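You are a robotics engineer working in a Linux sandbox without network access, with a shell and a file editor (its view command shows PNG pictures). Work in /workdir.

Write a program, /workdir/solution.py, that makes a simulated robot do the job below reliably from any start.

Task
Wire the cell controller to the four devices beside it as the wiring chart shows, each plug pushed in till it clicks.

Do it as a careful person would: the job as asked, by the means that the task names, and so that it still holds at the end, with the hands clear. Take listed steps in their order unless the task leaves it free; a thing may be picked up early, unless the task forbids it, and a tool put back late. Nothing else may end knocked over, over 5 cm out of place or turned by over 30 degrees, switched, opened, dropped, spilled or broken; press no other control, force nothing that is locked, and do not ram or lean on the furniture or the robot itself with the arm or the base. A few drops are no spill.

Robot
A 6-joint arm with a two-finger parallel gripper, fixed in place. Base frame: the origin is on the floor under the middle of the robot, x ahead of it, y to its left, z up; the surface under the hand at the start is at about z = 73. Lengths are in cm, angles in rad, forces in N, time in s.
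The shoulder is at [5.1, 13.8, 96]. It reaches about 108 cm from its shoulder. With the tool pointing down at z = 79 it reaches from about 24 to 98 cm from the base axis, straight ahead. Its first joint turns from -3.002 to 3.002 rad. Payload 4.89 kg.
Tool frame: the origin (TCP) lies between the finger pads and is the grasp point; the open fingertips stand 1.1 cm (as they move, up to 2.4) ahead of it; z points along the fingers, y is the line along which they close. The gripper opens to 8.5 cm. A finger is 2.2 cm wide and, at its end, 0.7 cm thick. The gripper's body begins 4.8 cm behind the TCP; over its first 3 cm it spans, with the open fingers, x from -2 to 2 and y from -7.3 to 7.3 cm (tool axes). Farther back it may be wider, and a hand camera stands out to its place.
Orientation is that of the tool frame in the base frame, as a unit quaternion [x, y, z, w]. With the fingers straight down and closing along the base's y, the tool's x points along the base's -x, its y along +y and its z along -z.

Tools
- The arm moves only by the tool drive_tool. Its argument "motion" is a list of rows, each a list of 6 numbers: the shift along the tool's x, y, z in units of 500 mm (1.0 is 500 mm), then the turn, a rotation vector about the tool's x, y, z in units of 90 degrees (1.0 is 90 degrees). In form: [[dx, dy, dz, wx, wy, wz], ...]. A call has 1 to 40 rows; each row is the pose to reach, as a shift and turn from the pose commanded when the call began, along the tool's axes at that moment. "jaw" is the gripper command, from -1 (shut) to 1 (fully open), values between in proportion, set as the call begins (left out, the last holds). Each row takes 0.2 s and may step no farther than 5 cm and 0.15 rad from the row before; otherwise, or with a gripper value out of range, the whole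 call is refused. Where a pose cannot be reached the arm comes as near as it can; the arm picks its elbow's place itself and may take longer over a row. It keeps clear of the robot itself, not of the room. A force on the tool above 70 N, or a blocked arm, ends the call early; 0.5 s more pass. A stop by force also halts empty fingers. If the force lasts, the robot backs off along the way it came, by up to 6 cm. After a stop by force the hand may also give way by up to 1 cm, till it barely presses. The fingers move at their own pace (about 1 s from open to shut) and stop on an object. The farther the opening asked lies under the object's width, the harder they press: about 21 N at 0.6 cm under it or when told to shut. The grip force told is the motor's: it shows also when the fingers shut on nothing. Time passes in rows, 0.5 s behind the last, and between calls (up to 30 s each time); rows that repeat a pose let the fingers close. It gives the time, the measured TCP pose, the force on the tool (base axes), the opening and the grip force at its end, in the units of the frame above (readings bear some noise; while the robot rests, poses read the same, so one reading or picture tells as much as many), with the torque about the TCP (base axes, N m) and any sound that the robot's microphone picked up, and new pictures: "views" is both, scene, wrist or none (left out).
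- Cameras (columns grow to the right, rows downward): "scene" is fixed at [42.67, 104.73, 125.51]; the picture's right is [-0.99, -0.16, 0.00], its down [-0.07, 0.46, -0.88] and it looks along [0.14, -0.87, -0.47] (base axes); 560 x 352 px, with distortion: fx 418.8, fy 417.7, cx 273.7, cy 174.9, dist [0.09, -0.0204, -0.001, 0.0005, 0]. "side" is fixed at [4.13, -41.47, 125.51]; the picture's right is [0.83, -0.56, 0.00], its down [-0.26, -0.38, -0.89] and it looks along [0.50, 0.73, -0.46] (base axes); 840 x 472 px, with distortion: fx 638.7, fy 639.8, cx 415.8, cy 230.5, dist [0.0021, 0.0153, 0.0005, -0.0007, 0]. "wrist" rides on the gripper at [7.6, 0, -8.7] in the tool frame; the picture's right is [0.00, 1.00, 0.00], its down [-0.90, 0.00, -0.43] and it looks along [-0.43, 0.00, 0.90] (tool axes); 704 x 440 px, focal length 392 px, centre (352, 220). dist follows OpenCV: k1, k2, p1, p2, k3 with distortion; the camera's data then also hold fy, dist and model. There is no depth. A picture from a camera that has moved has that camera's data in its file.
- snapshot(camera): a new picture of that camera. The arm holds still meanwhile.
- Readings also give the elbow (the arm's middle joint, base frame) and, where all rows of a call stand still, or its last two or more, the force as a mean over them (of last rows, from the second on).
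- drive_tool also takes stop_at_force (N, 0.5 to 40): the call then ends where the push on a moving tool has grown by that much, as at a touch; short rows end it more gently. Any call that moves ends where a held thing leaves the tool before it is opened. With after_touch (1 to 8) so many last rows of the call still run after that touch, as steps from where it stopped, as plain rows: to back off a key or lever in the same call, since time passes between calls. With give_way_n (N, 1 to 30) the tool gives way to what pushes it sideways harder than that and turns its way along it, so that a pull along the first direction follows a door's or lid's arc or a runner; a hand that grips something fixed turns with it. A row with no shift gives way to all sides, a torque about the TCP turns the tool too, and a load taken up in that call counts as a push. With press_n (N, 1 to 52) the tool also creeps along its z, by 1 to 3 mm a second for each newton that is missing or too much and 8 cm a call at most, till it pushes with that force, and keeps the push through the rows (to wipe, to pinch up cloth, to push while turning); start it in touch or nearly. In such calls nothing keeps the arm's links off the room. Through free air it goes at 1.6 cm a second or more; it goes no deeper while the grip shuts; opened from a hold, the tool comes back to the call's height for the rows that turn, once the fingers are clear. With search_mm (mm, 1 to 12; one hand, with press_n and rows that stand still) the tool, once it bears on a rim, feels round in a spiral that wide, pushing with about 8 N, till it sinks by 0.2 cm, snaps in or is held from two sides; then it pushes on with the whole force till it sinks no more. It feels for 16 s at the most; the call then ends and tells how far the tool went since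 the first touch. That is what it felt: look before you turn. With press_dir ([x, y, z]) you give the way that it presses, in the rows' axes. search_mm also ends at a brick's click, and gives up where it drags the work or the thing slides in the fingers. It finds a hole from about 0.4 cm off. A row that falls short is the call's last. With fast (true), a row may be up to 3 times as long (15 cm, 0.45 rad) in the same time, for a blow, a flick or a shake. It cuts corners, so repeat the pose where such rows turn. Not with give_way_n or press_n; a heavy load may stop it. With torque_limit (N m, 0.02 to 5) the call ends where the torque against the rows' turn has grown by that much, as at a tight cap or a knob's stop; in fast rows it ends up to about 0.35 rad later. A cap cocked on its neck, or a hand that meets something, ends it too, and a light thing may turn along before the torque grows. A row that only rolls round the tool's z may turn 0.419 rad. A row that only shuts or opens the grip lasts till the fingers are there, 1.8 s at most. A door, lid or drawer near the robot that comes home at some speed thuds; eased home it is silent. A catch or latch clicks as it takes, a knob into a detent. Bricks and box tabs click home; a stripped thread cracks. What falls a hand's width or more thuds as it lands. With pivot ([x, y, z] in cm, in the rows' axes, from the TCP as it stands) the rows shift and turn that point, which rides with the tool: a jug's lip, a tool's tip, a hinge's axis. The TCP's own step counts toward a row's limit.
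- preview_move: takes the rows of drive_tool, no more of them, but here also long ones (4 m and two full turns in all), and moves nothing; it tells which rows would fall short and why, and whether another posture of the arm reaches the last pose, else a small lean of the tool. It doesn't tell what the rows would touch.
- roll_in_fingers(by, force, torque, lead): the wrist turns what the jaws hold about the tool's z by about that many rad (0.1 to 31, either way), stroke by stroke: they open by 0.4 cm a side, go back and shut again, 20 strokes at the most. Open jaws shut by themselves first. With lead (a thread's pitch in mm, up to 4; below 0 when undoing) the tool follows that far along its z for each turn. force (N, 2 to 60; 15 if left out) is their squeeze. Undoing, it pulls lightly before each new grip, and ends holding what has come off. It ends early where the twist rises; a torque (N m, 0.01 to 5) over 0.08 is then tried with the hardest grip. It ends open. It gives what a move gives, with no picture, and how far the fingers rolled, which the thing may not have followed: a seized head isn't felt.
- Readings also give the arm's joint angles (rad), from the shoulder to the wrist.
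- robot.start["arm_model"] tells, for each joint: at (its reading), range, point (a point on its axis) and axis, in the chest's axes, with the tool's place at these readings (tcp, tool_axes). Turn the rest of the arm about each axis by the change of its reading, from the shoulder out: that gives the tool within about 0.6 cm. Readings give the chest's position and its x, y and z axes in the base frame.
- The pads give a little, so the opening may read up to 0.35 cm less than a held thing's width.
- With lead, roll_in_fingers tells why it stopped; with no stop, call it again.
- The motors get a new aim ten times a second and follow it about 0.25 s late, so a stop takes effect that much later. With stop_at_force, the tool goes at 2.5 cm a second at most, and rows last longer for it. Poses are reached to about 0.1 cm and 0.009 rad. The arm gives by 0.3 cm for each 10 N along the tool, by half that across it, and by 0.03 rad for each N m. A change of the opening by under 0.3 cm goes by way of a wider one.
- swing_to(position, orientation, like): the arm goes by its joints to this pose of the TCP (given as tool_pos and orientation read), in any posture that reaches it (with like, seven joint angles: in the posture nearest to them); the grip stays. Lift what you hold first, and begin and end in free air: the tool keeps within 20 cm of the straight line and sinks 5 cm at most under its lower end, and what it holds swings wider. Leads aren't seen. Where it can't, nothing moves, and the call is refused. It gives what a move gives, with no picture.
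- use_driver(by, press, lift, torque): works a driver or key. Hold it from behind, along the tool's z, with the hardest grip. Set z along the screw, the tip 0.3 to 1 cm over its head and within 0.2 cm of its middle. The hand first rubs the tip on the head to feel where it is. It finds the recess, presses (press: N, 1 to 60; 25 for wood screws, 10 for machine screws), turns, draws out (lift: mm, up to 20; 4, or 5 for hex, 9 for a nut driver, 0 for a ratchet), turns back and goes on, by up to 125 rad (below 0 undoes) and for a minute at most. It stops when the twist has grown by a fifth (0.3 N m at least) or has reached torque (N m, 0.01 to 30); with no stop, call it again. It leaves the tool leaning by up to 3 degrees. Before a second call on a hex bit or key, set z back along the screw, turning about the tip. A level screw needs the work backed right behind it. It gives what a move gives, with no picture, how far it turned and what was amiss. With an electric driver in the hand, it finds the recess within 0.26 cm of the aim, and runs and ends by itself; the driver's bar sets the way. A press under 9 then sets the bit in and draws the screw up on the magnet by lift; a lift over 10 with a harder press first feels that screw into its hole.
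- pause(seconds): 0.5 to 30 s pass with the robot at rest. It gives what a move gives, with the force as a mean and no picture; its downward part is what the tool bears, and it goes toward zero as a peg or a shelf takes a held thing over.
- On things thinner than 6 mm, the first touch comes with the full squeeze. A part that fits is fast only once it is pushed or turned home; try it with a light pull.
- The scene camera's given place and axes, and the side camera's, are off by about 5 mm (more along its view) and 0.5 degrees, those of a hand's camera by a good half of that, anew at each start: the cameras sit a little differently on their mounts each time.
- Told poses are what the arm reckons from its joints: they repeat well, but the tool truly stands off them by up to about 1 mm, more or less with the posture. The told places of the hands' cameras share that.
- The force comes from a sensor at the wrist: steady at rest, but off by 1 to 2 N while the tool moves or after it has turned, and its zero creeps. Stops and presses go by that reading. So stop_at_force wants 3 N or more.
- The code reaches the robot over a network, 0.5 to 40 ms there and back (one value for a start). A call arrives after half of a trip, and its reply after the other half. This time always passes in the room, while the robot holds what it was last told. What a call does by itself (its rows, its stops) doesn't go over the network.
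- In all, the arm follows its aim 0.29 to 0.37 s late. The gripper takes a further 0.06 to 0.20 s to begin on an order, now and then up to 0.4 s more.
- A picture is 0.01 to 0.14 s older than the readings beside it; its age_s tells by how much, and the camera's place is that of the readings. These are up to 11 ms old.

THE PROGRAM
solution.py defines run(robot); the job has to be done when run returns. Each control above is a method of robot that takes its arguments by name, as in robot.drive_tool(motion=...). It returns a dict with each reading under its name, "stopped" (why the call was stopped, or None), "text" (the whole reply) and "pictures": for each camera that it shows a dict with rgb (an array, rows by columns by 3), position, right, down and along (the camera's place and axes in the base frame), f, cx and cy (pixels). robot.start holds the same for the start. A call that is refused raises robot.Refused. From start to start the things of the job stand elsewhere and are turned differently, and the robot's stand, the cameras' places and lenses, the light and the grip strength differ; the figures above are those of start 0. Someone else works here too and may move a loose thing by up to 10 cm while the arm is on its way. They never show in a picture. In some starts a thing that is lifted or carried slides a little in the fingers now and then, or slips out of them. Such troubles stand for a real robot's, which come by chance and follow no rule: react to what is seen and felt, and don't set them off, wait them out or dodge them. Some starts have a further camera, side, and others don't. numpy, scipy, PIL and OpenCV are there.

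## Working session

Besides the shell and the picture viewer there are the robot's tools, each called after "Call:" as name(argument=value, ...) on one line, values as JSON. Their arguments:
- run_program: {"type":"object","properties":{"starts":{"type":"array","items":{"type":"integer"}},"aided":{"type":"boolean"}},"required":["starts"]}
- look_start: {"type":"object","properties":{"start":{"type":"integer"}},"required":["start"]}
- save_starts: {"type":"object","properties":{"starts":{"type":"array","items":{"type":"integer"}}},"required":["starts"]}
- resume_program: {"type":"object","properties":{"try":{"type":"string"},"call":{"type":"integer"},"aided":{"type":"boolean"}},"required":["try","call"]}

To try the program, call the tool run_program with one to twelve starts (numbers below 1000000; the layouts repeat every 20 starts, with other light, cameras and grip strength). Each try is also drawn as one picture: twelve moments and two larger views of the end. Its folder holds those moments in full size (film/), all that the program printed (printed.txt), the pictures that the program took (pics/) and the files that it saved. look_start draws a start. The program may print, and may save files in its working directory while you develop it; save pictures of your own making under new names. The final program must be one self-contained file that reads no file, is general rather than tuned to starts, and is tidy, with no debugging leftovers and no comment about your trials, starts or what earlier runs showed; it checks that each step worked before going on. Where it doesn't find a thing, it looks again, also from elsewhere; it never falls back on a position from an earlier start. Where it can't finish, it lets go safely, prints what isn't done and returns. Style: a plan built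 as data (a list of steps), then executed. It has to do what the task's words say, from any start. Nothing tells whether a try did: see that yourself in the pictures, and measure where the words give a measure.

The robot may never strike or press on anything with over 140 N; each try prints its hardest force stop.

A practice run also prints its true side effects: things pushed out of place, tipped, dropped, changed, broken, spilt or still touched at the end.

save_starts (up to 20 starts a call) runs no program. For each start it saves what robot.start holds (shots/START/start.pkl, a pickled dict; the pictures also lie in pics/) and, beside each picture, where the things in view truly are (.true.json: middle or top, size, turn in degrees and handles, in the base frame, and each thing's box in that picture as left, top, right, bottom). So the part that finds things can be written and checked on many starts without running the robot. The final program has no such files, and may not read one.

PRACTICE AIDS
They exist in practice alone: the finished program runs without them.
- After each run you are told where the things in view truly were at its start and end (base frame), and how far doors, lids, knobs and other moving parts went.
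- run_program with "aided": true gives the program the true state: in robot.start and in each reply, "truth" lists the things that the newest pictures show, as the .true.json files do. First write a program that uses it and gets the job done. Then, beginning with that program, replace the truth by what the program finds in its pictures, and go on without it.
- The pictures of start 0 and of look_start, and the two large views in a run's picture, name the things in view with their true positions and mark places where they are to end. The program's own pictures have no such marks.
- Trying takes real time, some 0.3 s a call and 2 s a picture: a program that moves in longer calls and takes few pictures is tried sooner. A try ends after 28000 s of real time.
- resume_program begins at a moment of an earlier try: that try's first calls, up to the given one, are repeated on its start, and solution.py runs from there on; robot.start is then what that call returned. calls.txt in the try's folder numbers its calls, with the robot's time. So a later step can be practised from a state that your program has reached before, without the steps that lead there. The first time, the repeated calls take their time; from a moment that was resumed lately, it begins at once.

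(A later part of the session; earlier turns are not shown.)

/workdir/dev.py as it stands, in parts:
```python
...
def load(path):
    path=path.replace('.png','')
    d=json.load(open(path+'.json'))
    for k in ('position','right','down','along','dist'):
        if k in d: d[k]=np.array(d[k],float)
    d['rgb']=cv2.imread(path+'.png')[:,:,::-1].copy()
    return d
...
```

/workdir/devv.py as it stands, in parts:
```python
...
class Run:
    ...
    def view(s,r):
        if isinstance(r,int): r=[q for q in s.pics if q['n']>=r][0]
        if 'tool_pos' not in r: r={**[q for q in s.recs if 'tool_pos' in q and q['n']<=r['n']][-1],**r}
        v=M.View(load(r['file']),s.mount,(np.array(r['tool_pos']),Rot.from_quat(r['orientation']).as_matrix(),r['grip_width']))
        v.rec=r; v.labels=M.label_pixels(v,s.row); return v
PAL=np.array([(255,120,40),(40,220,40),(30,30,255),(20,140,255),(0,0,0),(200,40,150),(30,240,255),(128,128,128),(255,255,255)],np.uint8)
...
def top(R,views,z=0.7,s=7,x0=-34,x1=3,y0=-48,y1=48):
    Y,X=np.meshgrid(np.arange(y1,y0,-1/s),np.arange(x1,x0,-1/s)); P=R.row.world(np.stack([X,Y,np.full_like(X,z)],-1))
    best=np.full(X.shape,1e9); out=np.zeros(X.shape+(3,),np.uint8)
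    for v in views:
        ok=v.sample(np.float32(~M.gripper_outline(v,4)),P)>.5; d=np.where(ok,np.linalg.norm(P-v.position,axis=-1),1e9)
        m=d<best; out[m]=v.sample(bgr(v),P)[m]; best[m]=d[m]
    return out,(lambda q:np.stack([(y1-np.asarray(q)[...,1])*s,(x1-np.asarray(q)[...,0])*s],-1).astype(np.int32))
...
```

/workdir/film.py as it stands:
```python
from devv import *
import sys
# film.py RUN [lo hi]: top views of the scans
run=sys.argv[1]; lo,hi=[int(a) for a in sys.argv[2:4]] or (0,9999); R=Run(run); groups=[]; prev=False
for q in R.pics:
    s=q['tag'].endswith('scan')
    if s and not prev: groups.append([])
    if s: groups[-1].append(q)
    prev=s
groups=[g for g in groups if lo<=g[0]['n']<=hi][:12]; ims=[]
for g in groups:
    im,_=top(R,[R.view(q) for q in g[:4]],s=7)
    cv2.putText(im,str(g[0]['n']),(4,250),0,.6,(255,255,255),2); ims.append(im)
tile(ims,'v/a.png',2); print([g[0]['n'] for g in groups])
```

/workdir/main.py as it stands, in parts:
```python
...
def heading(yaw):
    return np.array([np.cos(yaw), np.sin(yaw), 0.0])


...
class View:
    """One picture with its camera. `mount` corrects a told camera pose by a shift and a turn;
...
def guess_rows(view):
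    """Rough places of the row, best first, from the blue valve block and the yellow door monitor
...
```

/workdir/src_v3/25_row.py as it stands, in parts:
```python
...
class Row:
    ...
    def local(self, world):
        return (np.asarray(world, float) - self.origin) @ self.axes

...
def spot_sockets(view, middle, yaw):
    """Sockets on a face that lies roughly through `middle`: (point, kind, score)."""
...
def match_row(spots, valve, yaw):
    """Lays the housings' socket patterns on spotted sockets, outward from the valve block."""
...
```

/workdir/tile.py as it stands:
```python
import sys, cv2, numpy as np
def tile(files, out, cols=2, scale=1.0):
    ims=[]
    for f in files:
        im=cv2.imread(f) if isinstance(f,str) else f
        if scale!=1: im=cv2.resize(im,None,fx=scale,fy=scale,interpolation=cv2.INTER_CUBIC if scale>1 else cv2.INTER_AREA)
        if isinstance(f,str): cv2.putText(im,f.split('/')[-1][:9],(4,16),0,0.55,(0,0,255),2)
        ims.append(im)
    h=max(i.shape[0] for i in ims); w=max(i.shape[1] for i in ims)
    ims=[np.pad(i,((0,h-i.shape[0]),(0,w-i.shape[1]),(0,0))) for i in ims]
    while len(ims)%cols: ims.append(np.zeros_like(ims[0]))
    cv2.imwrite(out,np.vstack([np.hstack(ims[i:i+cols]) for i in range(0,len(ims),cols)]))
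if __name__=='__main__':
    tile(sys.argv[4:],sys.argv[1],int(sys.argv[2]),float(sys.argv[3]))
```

Call:
run_program(starts=[60,68,71,75,73], aided=true)

```text
start 60: the program ran to its end; ended at 331 s after 121 calls; force stops 0; side effects: none; picture: runs/013_start60/film.png
truly, at the start (base frame, cm): blue lead middle [41.9, 46.2, 73.3]; blue plug middle [52.4, 51.3, 73.7], turned -75.0 degrees; blue plug middle [53.5, 47.0, 73.7], turned -75.0 degrees; green lead middle [52.9, 55.1, 73.3]; green plug middle [63.1, 51.5, 73.7], turned -106.0 degrees; green plug middle [61.8, 47.3, 73.7], turned -106.0 degrees; red lead middle [44.5, 39.5, 73.3]; red plug middle [55.7, 42.3, 73.7], turned -87.0 degrees; red plug middle [55.9, 37.9, 73.7], turned -87.0 degrees; orange lead middle [52.2, 25.7, 73.4]; orange plug middle [63.5, 24.1, 73.7], turned -107.0 degrees; orange plug middle [62.2, 19.9, 73.7], turned -109.0 degrees; black lead middle [48.3, 32.2, 73.4]; black plug middle [60.0, 33.4, 73.7], turned -94.0 degrees; black plug middle [59.5, 29.2, 73.7], turned -94.0 degrees; purple lead middle [52.4, -7.8, 73.3]
truly, at the end (base frame, cm): blue lead middle [45.4, 52.5, 73.5]; blue plug middle [45.7, 40.1, 73.7], turned 24.0 degrees; blue plug middle [59.4, 49.5, 73.7], turned 77.0 degrees; green lead middle [52.9, 55.1, 73.3]; green plug middle [63.1, 51.5, 73.7], turned -106.0 degrees; green plug middle [61.8, 47.1, 73.7], turned -108.0 degrees; red lead middle [46.6, 39.8, 74.1]; red plug middle [57.9, 44.3, 73.7], turned -90.0 degrees; red plug middle [57.6, 35.0, 73.7], turned -90.0 degrees; orange lead middle [45.0, 25.8, 73.7]; orange plug middle [52.2, 33.3, 73.7], turned -74.0 degrees; orange plug middle [58.7, 25.0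, 73.7], turned -85.0 degrees; black lead middle [43.8, 31.2, 73.7]; black plug middle [54.9, 36.3, 73.7], turned -85.0 degrees; black plug middle [54.9, 30.5, 73.7], turned -79.0 degrees; purple lead middle [52.4, -7.8, 73.3]
black [-30.6   5.1   0.2] [-25.9   3.2   0. ] 56 2.5
 width 0.31 F 1.1 0.6 0.8 1.1 0.7  width 0.31
blue [-31.2  11.9   0.2] [-29.   16.9   0. ] 14 2.7
 width 0.31 F 1.8 1.7 1.4 1.6 1.7  width 0.31
yellow [-25.2 -18.6   0.2] [-25.  -18.7   0. ] -90 0.1
 width 0.35 F 1.1 2.0 1.2 1.1 1.9  width 0.31
red [-30.5   8.8   0.2] [-30.3   8.6   0. ] 98 0.2
 width 0.35 F 0.9 1.2 1.4 1.4 1.9  width 0.31
orange [ 9.1 -5.1  0.2] [-2.1 -1.9  4.4] 16 6.3
 width 0.27 F 0.9 1.1 1.0 1.2 1.2  width 0.27

start 68: the program ran to its end; ended at 323 s after 121 calls; force stops 0; side effects: none; picture: runs/013_start68/film.png
truly, at the start (base frame, cm): blue lead middle [41.5, 34.7, 73.3]; blue plug middle [52.9, 37.3, 73.7], turned -88.0 degrees; blue plug middle [53.1, 32.9, 73.7], turned -88.0 degrees; green lead middle [48.1, 45.0, 73.3]; green plug middle [59.7, 45.2, 73.7], turned -100.0 degrees; green plug middle [59.0, 40.9, 73.7], turned -100.0 degrees; red lead middle [45.4, 24.4, 73.6]; red plug middle [56.5, 27.9, 73.7], turned -83.0 degrees; red plug middle [56.7, 22.7, 73.7], turned -87.0 degrees; orange lead middle [48.2, 4.8, 73.3]; orange plug middle [59.6, 6.2, 73.7], turned -94.0 degrees; orange plug middle [59.3, 1.8, 73.7], turned -94.0 degrees; black lead middle [48.3, 21.7, 73.4]; black plug middle [59.3, 18.0, 73.7], turned -120.0 degrees; black plug middle [57.2, 14.1, 73.7], turned -117.0 degrees; purple lead middle [42.6, -11.6, 73.3]
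truly, at the end (base frame, cm): blue lead middle [45.5, 34.6, 73.3]; blue plug middle [59.2, 31.3, 73.7], turned -105.0 degrees; blue plug middle [51.5, 28.2, 73.7], turned -103.0 degrees; green lead middle [48.1, 45.0, 73.3]; green plug middle [59.7, 45.2, 73.7], turned -100.0 degrees; green plug middle [59.0, 40.9, 73.7], turned -100.0 degrees; red lead middle [45.7, 21.8, 73.6]; red plug middle [54.4, 16.1, 73.7], turned 86.0 degrees; red plug middle [58.1, 20.7, 73.7], turned 74.0 degrees; orange lead middle [46.6, 4.1, 73.6]; orange plug middle [57.6, 7.8, 73.7], turned -90.0 degrees; orange plug middle [58.0, 1.7, 73.7], turned -85.0 degrees; black lead middle [53.3, 18.0, 74.9]; black plug middle [54.6, 25.0, 74.0], turned 123.0 degrees; black plug middle [51.5, 26.1, 73.8], turned 49.0 degrees; purple lead middle [42.5, -11.8, 73.3]
black [-30.6   9.9   0.2] [-31.5  10.    0. ] 85 0.4
 width 0.0 F 0.9 0.8 0.9 0.9 0.9  width 0.0
blue [-31.2  16.8   0.2] [-29.4  17.    0. ] 0 0.9
 width 0.29 F 0.6 1.2 0.6 1.0 0.5  width 0.29
yellow [-27.3 -20.7   0.2] [-27.2 -20.8   0. ] 88 0.1
 width 0.33 F 2.0 0.8 0.7 1.1 1.4  width 0.33
red [-29.5   9.3   0.2] [-28.7  10.2   0. ] 41 0.6
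 width 0.33 F 1.1 1.2 1.2 1.3 1.4  width 0.33
orange [-26.7  -9.7   0.2] [-26.6  -9.8   0. ] 82 0.1
 width 0.33 F 2.7 0.4 1.2 1.9 1.3  width 0.33

start 71: the program ran to its end; ended at 323 s after 121 calls; force stops 0; side effects: none; picture: runs/013_start71/film.png
truly, at the start (base frame, cm): blue lead middle [54.9, 40.4, 73.4]; blue plug middle [64.5, 47.7, 73.7], turned -60.0 degrees; blue plug middle [65.2, 44.2, 73.7], turned -55.0 degrees; green lead middle [61.4, 53.8, 73.3]; green plug middle [70.8, 60.6, 73.7], turned -65.0 degrees; green plug middle [72.7, 56.6, 73.7], turned -65.0 degrees; red lead middle [59.0, 36.3, 73.4]; red plug middle [69.9, 38.6, 73.7], turned -87.0 degrees; red plug middle [70.7, 35.2, 73.7], turned -89.0 degrees; orange lead middle [61.5, 12.6, 73.4]; orange plug middle [72.4, 16.1, 73.7], turned -86.0 degrees; orange plug middle [72.7, 11.7, 73.7], turned -86.0 degrees; black lead middle [56.6, 23.2, 73.3]; black plug middle [67.2, 28.0, 73.7], turned -77.0 degrees; black plug middle [68.2, 23.8, 73.7], turned -77.0 degrees; purple lead middle [51.5, -2.1, 73.3]
truly, at the end (base frame, cm): blue lead middle [55.6, 47.9, 73.6]; blue plug middle [67.6, 47.2, 73.7], turned 100.0 degrees; blue plug middle [66.1, 50.9, 73.7], turned 85.0 degrees; green lead middle [61.3, 54.1, 73.3]; green plug middle [70.8, 60.6, 73.7], turned -65.0 degrees; green plug middle [72.7, 56.6, 73.7], turned -65.0 degrees; red lead middle [56.7, 36.1, 73.5]; red plug middle [66.4, 29.9, 73.7], turned 85.0 degrees; red plug middle [69.0, 39.6, 73.7], turned 91.0 degrees; orange lead middle [56.3, 14.1, 73.5]; orange plug middle [66.7, 18.6, 73.7], turned -85.0 degrees; orange plug middle [67.9, 11.9, 74.0], turned -94.0 degrees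; black lead middle [56.6, 23.2, 73.3]; black plug middle [67.2, 28.0, 73.7], turned -77.0 degrees; black plug middle [68.2, 23.8, 73.7], turned -77.0 degrees; purple lead middle [51.5, -2.2, 73.3]
black [-31.2  12.3   0.2] [-31.3   9.5   0. ] 93 1.4
 width 0.0 F 1.1 1.0 0.9 0.9 0.9  width 0.0
blue [-29.3  11.5   0.2] [-28.7  10.6   0. ] -42 0.5
 width 0.32 F 0.9 0.4 1.2 0.6 0.5  width 0.29
yellow [-31.2  -9.    0.2] [-28.   -9.7   0. ] -22 1.6
 width 0.32 F 1.3 1.5 1.7 1.5 1.4  width 0.32
red [-24.4  27.3   0.2] [-25.   26.6   0. ] 48 0.6
 width 0.32 F 1.1 0.5 1.1 1.1 1.3  width 0.32
orange [-22.9 -11.7   0.2] [-22.7 -10.9   0. ] -98 0.5
 width 0.36 F 1.7 1.9 1.3 2.1 2.7  width 0.32

start 75: the program ran to its end; ended at 286 s after 106 calls; force stops 0; side effects: none; picture: runs/013_start75/film.png
truly, at the start (base frame, cm): blue lead middle [42.6, 46.1, 73.4]; blue plug middle [55.3, 47.4, 73.7], turned -87.0 degrees; blue plug middle [52.5, 43.4, 73.7], turned -85.0 degrees; green lead middle [42.4, 50.9, 73.4]; green plug middle [50.5, 59.3, 73.7], turned -55.0 degrees; green plug middle [53.1, 55.7, 73.7], turned -55.0 degrees; red lead middle [47.9, 38.0, 73.3]; red plug middle [59.3, 36.5, 73.7], turned -109.0 degrees; red plug middle [57.9, 32.3, 73.7], turned -109.0 degrees; orange lead middle [39.3, 20.8, 73.4]; orange plug middle [50.7, 18.8, 73.7], turned -111.0 degrees; orange plug middle [49.0, 14.5, 73.7], turned -111.0 degrees; black lead middle [46.0, 21.6, 73.9]; black plug middle [56.7, 25.9, 73.7], turned -78.0 degrees; black plug middle [57.6, 21.6, 73.7], turned -78.0 degrees; purple lead middle [34.6, -2.9, 73.3]
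truly, at the end (base frame, cm): blue lead middle [43.1, 46.2, 73.4]; blue plug middle [55.3, 47.4, 73.7], turned -87.0 degrees; blue plug middle [53.4, 43.1, 73.7], turned -89.0 degrees; green lead middle [42.4, 50.9, 73.4]; green plug middle [50.5, 59.3, 73.7], turned -55.0 degrees; green plug middle [53.1, 55.7, 73.7], turned -55.0 degrees; red lead middle [41.6, 34.5, 73.8]; red plug middle [53.0, 38.0, 73.7], turned -94.0 degrees; red plug middle [52.3, 29.7, 73.7], turned -89.0 degrees; orange lead middle [41.2, 19.0, 74.3]; orange plug middle [54.1, 20.2, 74.2], turned 82.0 degrees; orange plug middle [49.5, 23.2, 73.7], turned 93.0 degrees; black lead middle [45.8, 22.5, 73.7]; black plug middle [56.7, 26.1, 73.7], turned -84.0 degrees; black plug middle [57.3, 21.8, 73.7], turned -79.0 degrees; purple lead middle [34.6, -2.9, 73.3]
black error("OpenCV(4.12.0) /io/opencv/modules/imgproc/src/imgwarp.cpp:1703: error: (-215:Assertion failed) !_map1.empty() in function 'remap'\n")
blue [-27.1  22.5   0.2] [-27.2  22.1   2.2] 90 1.4
 width 0.0 F 1.6 1.4 1.4 0.9 1.1  width 0.0
yellow [-21.3  -8.1   0.2] [-21.5  -9.4   0. ] 84 0.7
 width 0.23 F 1.1 0.7 1.7 1.4 1.9  width 0.23
red [-21.6  14.9   0.2] [-21.6  14.7   0. ] 84 0.2
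 width 0.32 F 1.6 1.7 1.7 0.8 2.0  width 0.32
orange [-28.7   1.4   0.2] [-27.4   0.1   2.2] -32 1.7
 width 0.21 F 1.3 1.0 1.3 1.4 1.4  width 0.21

start 73: the program ran to its end; ended at 329 s after 121 calls; force stops 0; side effects: none; picture: runs/013_start73/film.png
truly, at the start (base frame, cm): blue lead middle [66.9, 4.9, 73.4]; blue plug middle [76.1, -2.4, 73.7], turned -136.0 degrees; blue plug middle [72.7, -5.2, 73.7], turned -140.0 degrees; green lead middle [70.6, 10.7, 73.4]; green plug middle [82.3, 10.3, 73.7], turned -103.0 degrees; green plug middle [81.2, 6.1, 73.7], turned -103.0 degrees; red lead middle [61.3, -4.3, 73.4]; red plug middle [72.2, -10.4, 73.7], turned -126.0 degrees; red plug middle [67.4, -12.6, 73.7], turned -121.0 degrees; orange lead middle [42.3, -15.4, 73.3]; orange plug middle [52.7, -20.3, 73.7], turned -126.0 degrees; orange plug middle [50.1, -23.8, 73.7], turned -126.0 degrees; black lead middle [56.1, -7.1, 73.3]; black plug middle [63.0, -15.8, 73.7], turned -151.0 degrees; black plug middle [59.8, -18.6, 73.7], turned -155.0 degrees; purple lead middle [36.2, -26.5, 73.6]
truly, at the end (base frame, cm): blue lead middle [63.0, 8.9, 73.5]; blue plug middle [61.1, -4.2, 73.8], turned 13.0 degrees; blue plug middle [75.9, 3.5, 73.7], turned 55.0 degrees; green lead middle [66.9, 4.2, 73.3]; green plug middle [74.8, 12.5, 73.7], turned -53.0 degrees; green plug middle [76.0, 10.9, 73.7], turned -39.0 degrees; red lead middle [58.3, -0.4, 74.0]; red plug middle [69.2, -5.5, 73.7], turned -136.0 degrees; red plug middle [62.4, -11.7, 73.7], turned -136.0 degrees; orange lead middle [44.1, -14.5, 73.6]; orange plug middle [55.1, -19.3, 73.7], turned -137.0 degrees; orange plug middle [48.7, -25.6, 73.7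], turned -134.0 degrees; black lead middle [56.1, -7.1, 73.3]; black plug middle [63.1, -15.9, 73.7], turned -152.0 degrees; black plug middle [59.8, -18.6, 73.7], turned -155.0 degrees; purple lead middle [34.3, -22.4, 73.3]
black [-30.   -3.6   0.2] [-31.3  -5.8   0. ] -67 1.3
 width 0.0 F 0.5 0.5 0.8 0.9 0.7  width 0.0
blue [-26.   21.2   0.2] [-25.4  19.2   0. ] -43 1.1
 width 0.32 F 1.7 2.8 2.6 2.5 2.1  width 0.32
yellow [-25.9 -20.5   0.2] [-25.7 -21.4   0. ] -63 1.5
 width 0.27 F 0.5 0.9 1.7 0.5 1.4  width 0.27
red [-23.2  10.4   0.2] [-23.   10.4   0. ] 84 0.1
 width 0.27 F 1.6 1.7 0.7 1.9 1.1  width 0.27
orange [-29.  -12.8   0.2] [-29.  -12.9   0. ] 100 0.1
 width 0.32 F 1.5 1.5 1.6 1.4 1.4  width 0.32
```

```bash
cd /workdir && sed -i 's/top(R,\[R.view(q) for q in g\[:4\]\],s=7)/top(R,[R.view(q) for q in g[:8]],s=7,x0=-36,x1=1)/' film.py && python3 - <<'E'
from devv import *
ims=[]
for s in (60,68,71,73):
    R=Run(f'013_start{s}'); sc=[q for q in R.pics if q['tag']=='scan']
    col=[]
    for k in range(0,len(sc),4):
        im,_=top(R,[R.view(q) for q in sc[k:k+4]],s=5.5,x0=-36,x1=1,y0=-36,y1=38); col.append(im)
    ims.append(col)
tile([c[i] for i in range(6) for c in ims],'v/a.png',4)
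import glob
f=sorted(glob.glob('runs/013_start60/pics/*_scene.png')); print(len(f))
tile([cv2.imread(x)[20:330,60:500] for x in f[1:11]+f[21:31]],'v/b.png',5,0.75)
E
```

```text
51
```

View /workdir/v/a.png

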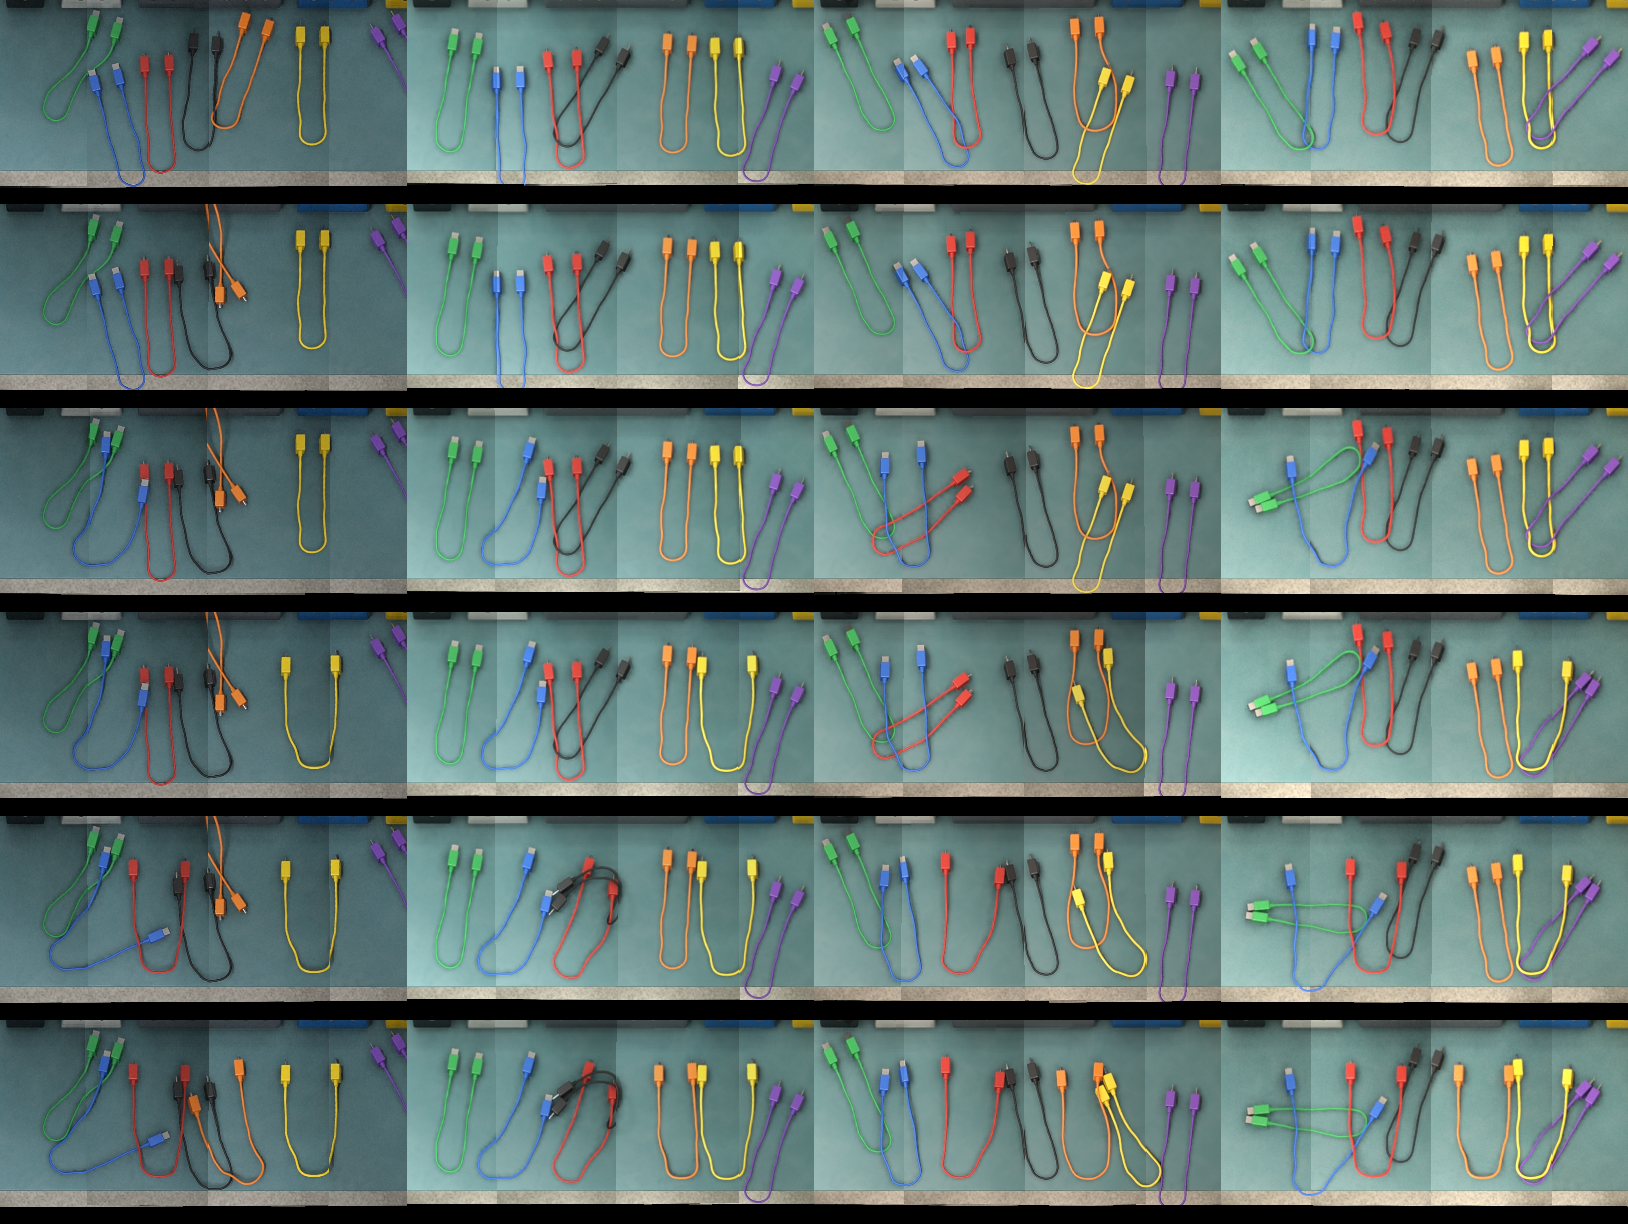

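View /workdir/v/b.png

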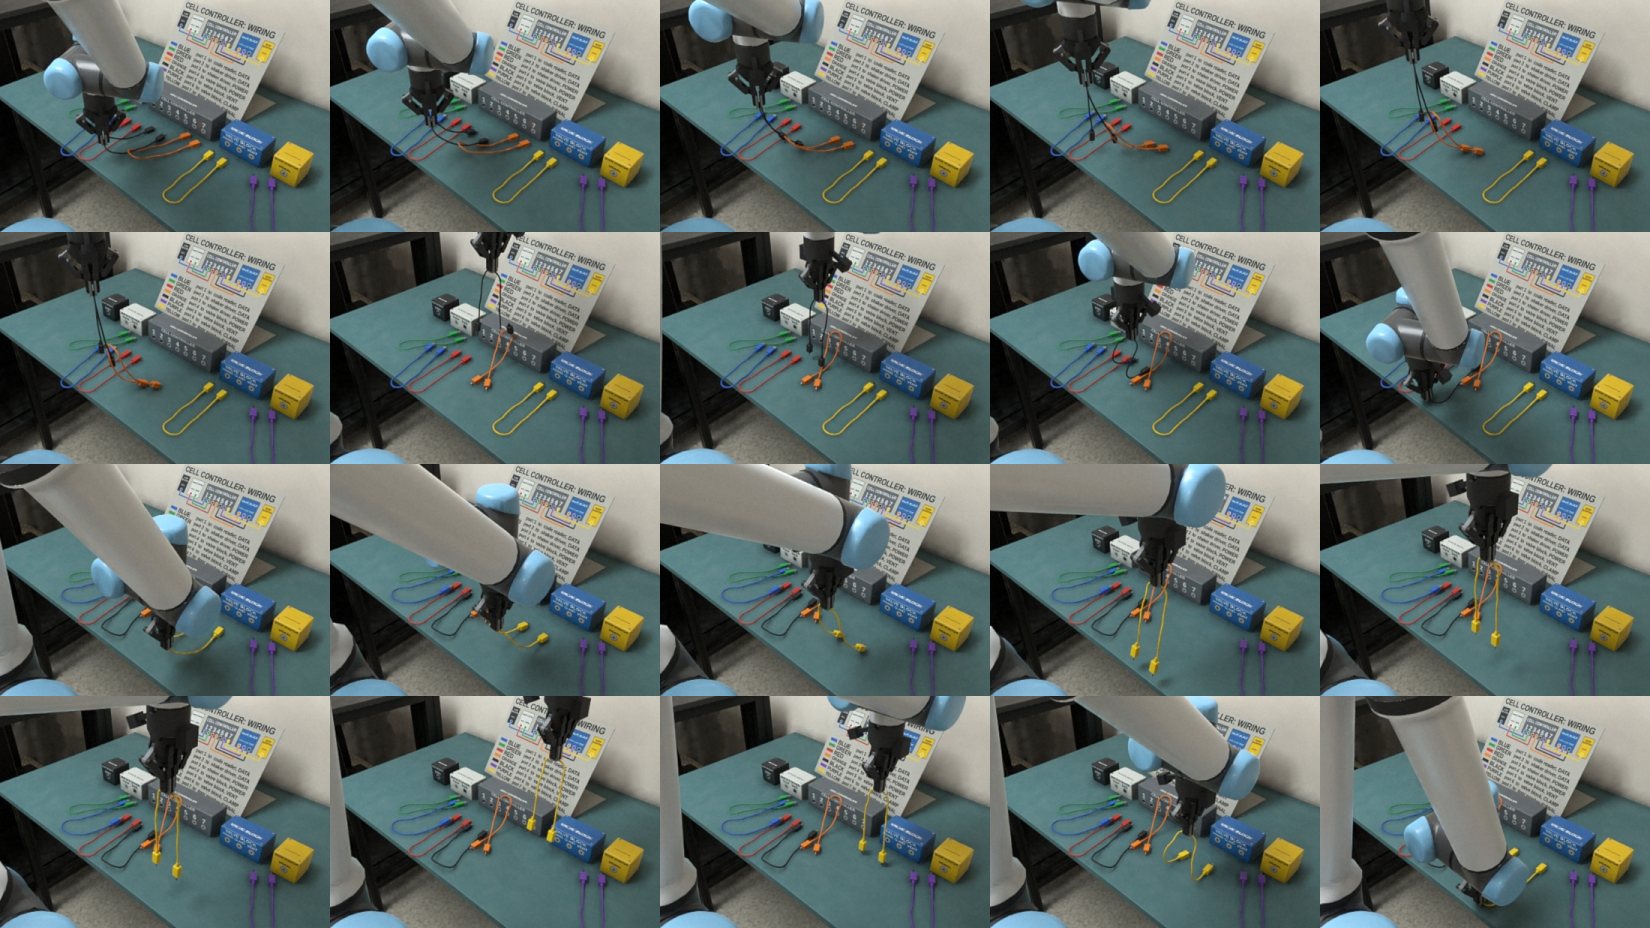

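```bash
cd /workdir
cat src/20_coarse.py src/25_row.py; python3 - <<'E'
from devv import *
R=Run('010_start55'); ims=[]
for n in (73,74,76):
    v=R.view(n); ims.append(cv2.resize(PAL[v.labels][60:400,180:520],(440,440),interpolation=0))
for s in (64,74):
    f=sorted(glob.glob(f'runs/01[12]_start{s}/pics/*_wrist.png')); print(s,len(f))
    ims+=[cv2.resize(cv2.imread(x),(440,275)) for x in f[1:4]]
tile(ims,'v/a.png',3)
E
```

```text
def guess_rows(view):
    """Rough places of the row, best first, from the blue valve block and the yellow door monitor
    beside it: (score, middle of the valve block's face on the table, yaw)."""
    masks = view.colours()

    def blobs(mask, least, most):
        mask = cv2.morphologyEx(mask.astype(np.uint8), cv2.MORPH_CLOSE, np.ones((3, 3), np.uint8))
        mask = cv2.morphologyEx(mask, cv2.MORPH_OPEN, np.ones((7, 7), np.uint8))
        count, labels, stats, centres = cv2.connectedComponentsWithStats(mask)
        for k in range(1, count):
            place = view.hit(centres[k], UP * (TABLE_Z + 3.6))
            depth = view.depth(place)
            area = stats[k, cv2.CC_STAT_AREA] * (depth / view.focal[0]) ** 2
            if 10 < depth < 200 and least < area < most and np.hypot(*place[:2]) < 125:
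                blob = (labels == k).astype(np.uint8)
                ring = cv2.dilate(blob, np.ones((15, 15), np.uint8)) > cv2.dilate(blob, np.ones((5, 5), np.uint8))
                yield place, area, masks["table"][ring].mean()

    guesses = []
    for (blue, blue_area, blue_table), (yellow, yellow_area, yellow_table) in itertools.product(
            blobs(masks["blue"], 25, 220), list(blobs(masks["yellow"], 20, 150))):
        left = blue - yellow
        yaw = np.arctan2(-left[0], left[1])
        if 9 < np.linalg.norm(left) < 19 and heading(yaw) @ blue > 0:
            face = blue - 3.3 * heading(yaw)
            score = (blue_table + yellow_table) * min(blue_area / 100, 1) * min(yellow_area / 65, 1)
            guesses.append((score, np.array([face[0], face[1], TABLE_Z]), yaw))
    return sorted(guesses, key=lambda g: -g[0])


# ---------------------------------------------------------------- the row of housings

@dataclass
class Row:
    origin: np.ndarray
    yaw: float
    offsets: dict       # housing -> y of its middle

    @property
    def axes(self):
        return turn("z", self.yaw)

    def world(self, local):
        return np.asarray(local, float) @ self.axes.T + self.origin

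    def local(self, world):
        return (np.asarray(world, float) - self.origin) @ self.axes

    def socket(self, housing, name):
        return self.world([0.0, self.offsets[housing] + socket_offsets(housing)[name], SOCKET_HEIGHT])

    def sockets(self):
        return [(housing, name) for housing in self.offsets for name in HOUSINGS[housing][4]]


def socket_offsets(housing):
    pitch, names = HOUSINGS[housing][3:]
    return {name: pitch * ((len(names) - 1) / 2 - k) for k, name in enumerate(names)}


def socket_layers(u, v, kind, blur):
    """What a socket's picture is made of, over the plane of its face: hole, bezel and its outline."""
    radius = np.hypot(u, v)
    a, b = HOLE[kind]
    hole = np.maximum(np.abs(u) - a, np.abs(v) - b) if kind == "data" else radius - a
    return np.stack([0.5 - 0.5 * np.tanh(hole / blur),
                     0.5 - 0.5 * np.tanh((radius - BEZEL_RADIUS) / blur),
                     np.exp(-((radius - BEZEL_RADIUS) / (1.3 * blur)) ** 2)], -1)


def spot_sockets(view, middle, yaw):
    """Sockets on a face that lies roughly through `middle`: (point, kind, score)."""
    scale, reach = 11, 13
    left = heading(yaw + np.pi / 2)
    u, v = np.meshgrid(np.arange(-45, 45, 1 / scale), np.arange(-8, 8, 1 / scale))
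    points = middle + u[..., None] * left + v[..., None] * UP
    face = view.sample(view.rgb.astype(np.float32), points)
    ku, kv = np.meshgrid(*[np.arange(-reach, reach + 1) / scale] * 2)
    window = np.hypot(ku, kv) < 1.2

    def weigh(image, weights):
        kernel = np.zeros(window.shape, np.float32)
        kernel[window] = weights
        return cv2.filter2D(image, -1, kernel)

    mean = weigh(face, 1 / window.sum())
    spread = (weigh(face ** 2, 1.0) - window.sum() * mean ** 2).sum(-1) + 40 * window.sum()
    scores = []
    for kind in HOLE:
        layers = socket_layers(ku[window], kv[window], kind, 0.09)
        basis, mix = np.linalg.qr(layers - layers.mean(0))
        parts = np.stack([weigh(face, b) for b in basis.T], -1)
        hole = (parts @ np.linalg.inv(mix)[0]).mean(-1)
        scores.append(np.where(hole < -0.25 * mean.mean(-1), (parts ** 2).sum((-1, -2)) / spread, 0))
    best = np.max(scores, 0).astype(np.float32) * view.inside(points, 14)
    peaks = (best > 0.55) & (best == cv2.dilate(best, np.ones((21, 21), np.uint8)))
    return [(view.hit(view.project(points[i, j]), UP * (TABLE_Z + SOCKET_HEIGHT)),
             list(HOLE)[np.argmax([s[i, j] for s in scores])], best[i, j]) for i, j in zip(*np.nonzero(peaks))]


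def match_row(spots, valve, yaw):
    """Lays the housings' socket patterns on spotted sockets, outward from the valve block."""
    if len(spots) < 8:
        return None
    points = np.array([s[0] for s in spots])
    kinds = np.array([s[1] for s in spots])
    best = None
    for a, b in itertools.combinations(points, 2):
        left = unit(b - a) * np.sign((b - a) @ heading(yaw + np.pi / 2))
        if np.linalg.norm(b - a) < 10 or left @ heading(yaw + np.pi / 2) < np.cos(deg(20)):
            continue
        off = np.abs((points - a) @ np.cross(left, UP))
        support = np.sum(np.clip(1 - (off / 0.8) ** 2, 0, 1) * [s[2] for s in spots])
        if best is None or support > best[0]:
            best = support, a, left, off < 0.8
    if best is None:
        return None
    _, anchor, left, on_line = best
    along, kinds = (points[on_line] - anchor) @ left, kinds[on_line]

    def place(housing, low, high):
        places = np.arange(low, high, 0.05)
        fits = np.array([np.max(np.exp(-((places[:, None] + offset - along) / 0.45) ** 2)
                                * np.where(kinds == HOUSINGS[housing][4][name], 1.0, 0.6), 1)
                         for name, offset in socket_offsets(housing).items()]).mean(0)
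        return places[np.argmax(fits)] if fits.max() > 0.55 else None

    start = (valve - anchor) @ left
    offsets = {"valve block": place("valve block", start - 9, start + 9)}
    for housing, beside, side in (("door monitor", "valve block", -1), ("controller", "valve block", 1),
                                  ("shaker driver", "controller", 1), ("code reader", "shaker driver", 1)):
        if offsets[beside] is None:
            return None
        touching = offsets[beside] + side * (HOUSINGS[housing][0] + HOUSINGS[beside][0]) / 2
        offsets[housing] = place(housing, *sorted((touching, touching + side * 9)))
    if None in offsets.values():
        return None
    origin = anchor + offsets["controller"] * left - SOCKET_HEIGHT * UP
    return Row(origin, np.arctan2(-left[0], left[1]), {h: offsets[h] - offsets["controller"] for h in HOUSINGS})


def centre_socket(view, point, yaw, kind, hidden=None, reach=0.6):
    """The pixel of the socket's middle near `point`, or None if no socket shows there."""
    if not view.inside(point, 1.0 * view.focal[0] / view.depth(point)):
        return None
    size = view.depth(point) / view.focal[0]
    span = int((1.3 + reach) / size)
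    pixels = np.stack(np.meshgrid(*[np.arange(-span, span + 1)] * 2), -1).reshape(-1, 2)
    pixels = pixels + np.round(view.project(point)).astype(int)
    pixels = pixels[np.all((pixels >= 0) & (pixels < view.rgb.shape[1::-1]), 1)]
    if hidden is not None:
        pixels = pixels[~hidden[pixels[:, 1], pixels[:, 0]]]
    frame = np.stack([heading(yaw + np.pi / 2), UP], 1)
    plane = (view.hit(pixels, point, heading(yaw)) - point) @ frame
    colour = view.rgb[pixels[:, 1], pixels[:, 0]].astype(float)

    def solve(x, chosen):
        u, v = (plane[chosen] - x[:2]).T
        layers = np.c_[socket_layers(u, v, kind, abs(x[2]) + 0.01), np.ones(len(u)), u, v]
        weights = np.linalg.lstsq(layers, colour[chosen], rcond=None)[0]
        return layers @ weights - colour[chosen], weights

    def around(x):
        return np.linalg.norm(plane - x[:2], axis=1) < 1.15

    def misfit(x):
        chosen = around(x)
        if chosen.sum() < 0.5 / size ** 2:
            return 1.0
        rest, weights = solve(x, chosen)
        return np.sum(rest ** 2) / (np.sum(colour[chosen].var(0) + 20) * chosen.sum()) if weights[0].sum() < 0 else 1.0

    grid = np.arange(-reach, reach + 0.01, 0.2)
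    x = min((np.array([u, v, 0.14]) for u in grid for v in grid), key=misfit)
    if misfit(x) > 0.7:
        return None
    for _ in range(2):
        chosen = around(x)
        x = least_squares(lambda x: solve(x, chosen)[0].ravel(), x, x_scale=0.05, max_nfev=12).x
    return view.project(point + frame @ x[:2]) if misfit(x) < 0.2 and np.abs(x[:2]).max() < reach + 0.2 else None


def adjust_row(row, views, reach):
    """Fits the row and the camera's true place on its mount to the sockets in the views.
    Gives the row, the mount and how many good sightings each housing has."""
    sightings = []
    for view in views:
        for housing, name in row.sockets():
            pixel = centre_socket(view, row.socket(housing, name), row.yaw, HOUSINGS[housing][4][name], reach=reach)
            if pixel is not None:
                sightings.append((view, housing, name, pixel))
    devices = [h for h in HOUSINGS if h != "controller"]

    def unpack(x):
        return Row(x[6:9], x[9], {h: x[10 + devices.index(h)] if h in devices else 0.0 for h in HOUSINGS})

    def errors(x):
        for view in views:
            view.set_mount(x[:6])
        trial = unpack(x)
        return np.array([view.project(trial.socket(h, n)) - pixel for view, h, n, pixel in sightings]).reshape(-1, 2)

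    first = np.r_[np.zeros(6), row.origin[:2], TABLE_Z, row.yaw, [row.offsets[h] for h in devices]]
    doubt = np.r_[[0.2] * 3, [0.004] * 3, 5, 5, 0.15, 0.2, [5] * len(devices)]
    x = least_squares(lambda x: np.r_[errors(x).ravel() / 0.4, (x - first) / doubt], first,
                      x_scale=doubt, loss="soft_l1").x
    good = np.linalg.norm(errors(x), axis=1) < 2
    return unpack(x), x[:6], {h: sum(ok and s[1] == h for ok, s in zip(good, sightings)) for h in HOUSINGS}


64 9
74 12
```

View /workdir/v/a.png

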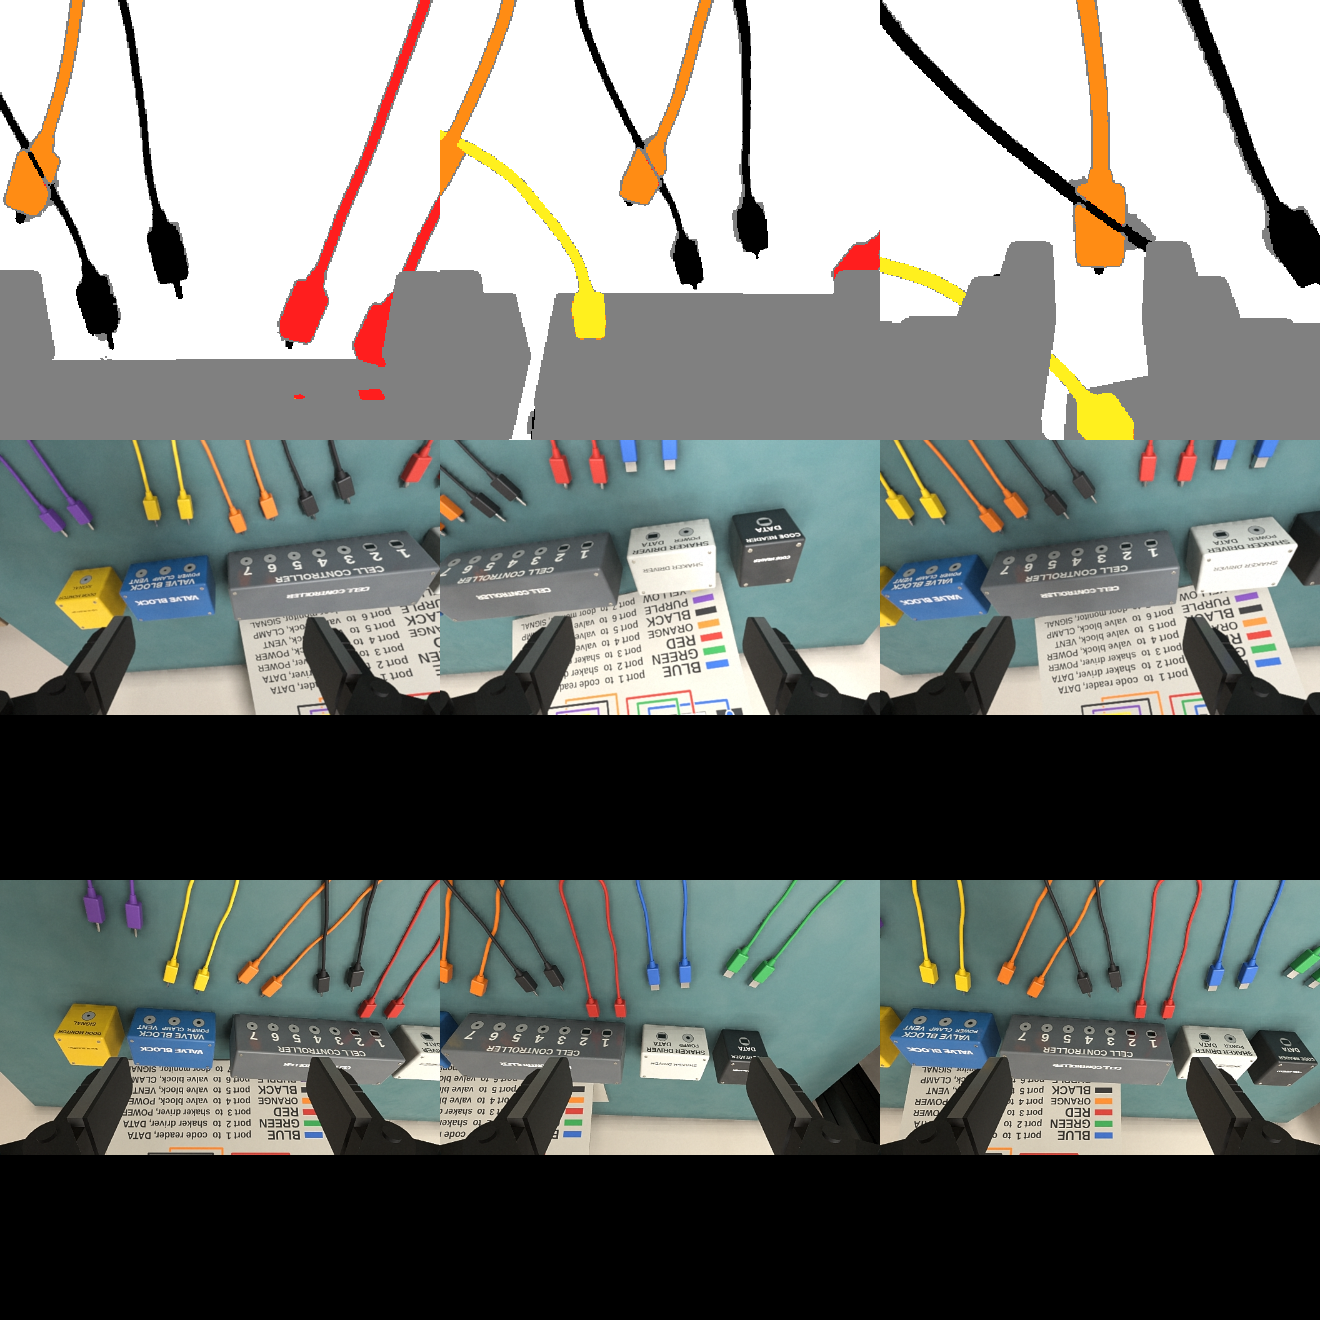

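```bash
cd /workdir && cat > t_surv.py <<'E'
from devv import *
import sys
for s in sys.argv[1:]:
    d=glob.glob(f'runs/*_start{s}')[-1]; vs=[M.View(load(f)) for f in sorted(glob.glob(d+'/pics/000_*.png'))]
    G=sorted((g for v in vs for g in M.guess_rows(v)),key=lambda g:-g[0])[:2]
    print(s,[(round(g[0],2),g[1].round(1),round(np.degrees(g[2]))) for g in G])
    _,valve,yaw=G[0]; spots=[]
    for f,al in zip(sorted(glob.glob(d+'/pics/*_wrist.png'))[1:4],(8,42,25)):
        sp=M.spot_sockets(M.View(load(f)),valve+al*M.heading(yaw+np.pi/2)+2.8*M.UP,yaw); spots+=sp
        print('  ',[(round(float((p-valve)@M.heading(yaw)),1),round(float((p-valve)@M.heading(yaw+np.pi/2)),1),k[0],round(float(c),2)) for p,k,c in sorted(sp,key=lambda q:q[0][1])], M.match_row(spots,valve,yaw) is not None)
E
python3 t_surv.py 64 74; cat src/25_row.py | grep -c .; python3 - <<'E'
from devv import *
import os
for d in sorted(glob.glob('runs/01[012]_start*')):
    try: R=Run(d[5:])
    except Exception as e: continue
    n=[r for r in R.recs if 'note' in r and 'row' in r['note']][0]['n']
    vs=[M.View(load(f)) for f in sorted(glob.glob(d+'/pics/000_*.png'))]
    G=sorted((g for v in vs for g in M.guess_rows(v)),key=lambda g:-g[0])[:2]
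    print(d[-2:],n,(R.row.local(G[0][1])[:2]-[0,-22.5]).round(1),round(np.degrees(G[0][2]-R.row.yaw)),end=' | ')
E
```

```text
64 [(np.float64(1.04), array([72.9,  8. , 73. ]), -9), (np.float64(0.94), array([71.7,  8.5, 73. ]), 1)]
   [(0.6, -13.1, 's', 0.82), (11.5, -9.9, 'd', 0.62), (-0.8, -4.1, 's', 0.8), (-1.4, -0.4, 's', 0.86), (-2.1, 3.5, 'p', 0.83), (-3.3, 11.8, 's', 0.79), (-3.9, 15.2, 's', 0.74), (-4.4, 18.5, 's', 0.69), (-4.9, 21.8, 'p', 0.78), (11.5, 25.4, 'd', 0.55), (-5.5, 25.2, 'p', 0.76)] False
   [(-3.5, 12.0, 's', 0.69), (-4.0, 15.3, 's', 0.76), (-4.5, 18.6, 's', 0.74), (11.4, 23.8, 'p', 0.6), (-5.1, 22.0, 'p', 0.72), (-5.6, 25.3, 'p', 0.69), (-6.3, 28.7, 'd', 0.79), (11.4, 51.9, 'd', 0.7), (11.4, 59.4, 'p', 0.69)] False
   [(-0.9, -4.0, 's', 0.77), (-1.5, -0.3, 's', 0.83), (-2.1, 3.4, 'p', 0.8), (11.5, 7.3, 'd', 0.69), (-3.4, 11.8, 's', 0.82), (-3.9, 15.1, 's', 0.75), (-4.5, 18.6, 's', 0.73), (-5.0, 21.9, 'p', 0.76), (-5.5, 25.2, 'p', 0.77), (-6.2, 28.6, 'd', 0.68), (11.5, 42.3, 'd', 0.61), (11.5, 55.5, 'd', 0.68)] False
74 [(np.float64(0.93), array([70.8,  2.1, 73. ]), 5), (np.float64(0.77), array([72.1,  5.5, 73. ]), 0)]
   [(-0.6, -12.2, 's', 0.7), (0.3, -3.1, 's', 0.82), (0.6, 0.8, 's', 0.9), (1.0, 4.5, 'p', 0.87), (1.7, 13.1, 's', 0.82), (2.0, 16.5, 's', 0.82), (2.3, 19.8, 's', 0.76), (2.6, 23.3, 'p', 0.77), (2.9, 26.6, 's', 0.66), (3.2, 30.0, 'd', 0.56), (4.4, 42.5, 'd', 0.84)] False
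   [(1.8, 12.8, 's', 0.83), (2.0, 16.2, 's', 0.76), (2.3, 19.7, 's', 0.78), (2.6, 23.1, 'p', 0.81), (3.0, 26.5, 'p', 0.72), (3.3, 29.9, 'd', 0.61), (3.6, 33.3, 'd', 0.56), (4.4, 42.4, 'd', 0.8), (4.8, 46.8, 's', 0.74)] False
   [(0.3, -3.2, 's', 0.84), (0.6, 0.7, 's', 0.84), (1.0, 4.4, 'p', 0.86), (11.3, 6.3, 'p', 0.57), (1.7, 12.9, 's', 0.83), (2.0, 16.4, 's', 0.84), (2.3, 19.8, 's', 0.81), (2.7, 23.2, 'p', 0.83), (2.9, 26.6, 'p', 0.75), (3.2, 30.0, 'd', 0.66), (3.6, 33.4, 'd', 0.57), (4.3, 42.5, 'd', 0.83), (4.8, 46.9, 's', 0.72)] False
149
40 7 [-1.1 -0. ] 2 | 41 7 [1.5 1.1] 0 | 42 7 [2.1 1.4] -2 | 43 7 [1.5 1.7] 0 | 44 7 [1.8 0.5] -1 | 46 7 [-0.1  1.8] -1 | 47 7 [-3.  -0.5] 1 | 48 7 [0.2 0. ] 0 | 50 7 [-1.2  0.2] 0 | 55 7 [0.6 4.4] -1 | 60 7 [ 0.4 -0.3] 0 | 61 7 [ 1.6 -2.5] 3 | 62 7 [0.9 2.3] -1 | 63 7 [ 1.3 -0.9] -1 | 65 7 [0.7 0.3] -1 | 66 7 [0.9 0.3] -2 | 67 7 [-0.4  0.2] 0 | 68 7 [-0.1 -0.4] 0 | 69 7 [1.1 1. ] -1 | 70 7 [0.2 1. ] -1 | 71 7 [ 0.7 -0.4] -1 | 72 7 [ 1.  -0.3] 0 | 73 7 [1.3 0.8] -2 | 75 7 [1.9 3. ] -2 | 76 7 [-0.1  0.5] 2 | 77 7 [-0.3  0.1] 1 | 78 7 [-0.3  0.4] 4 | 79 7 [-0.5 -0.2] 0 | 
```

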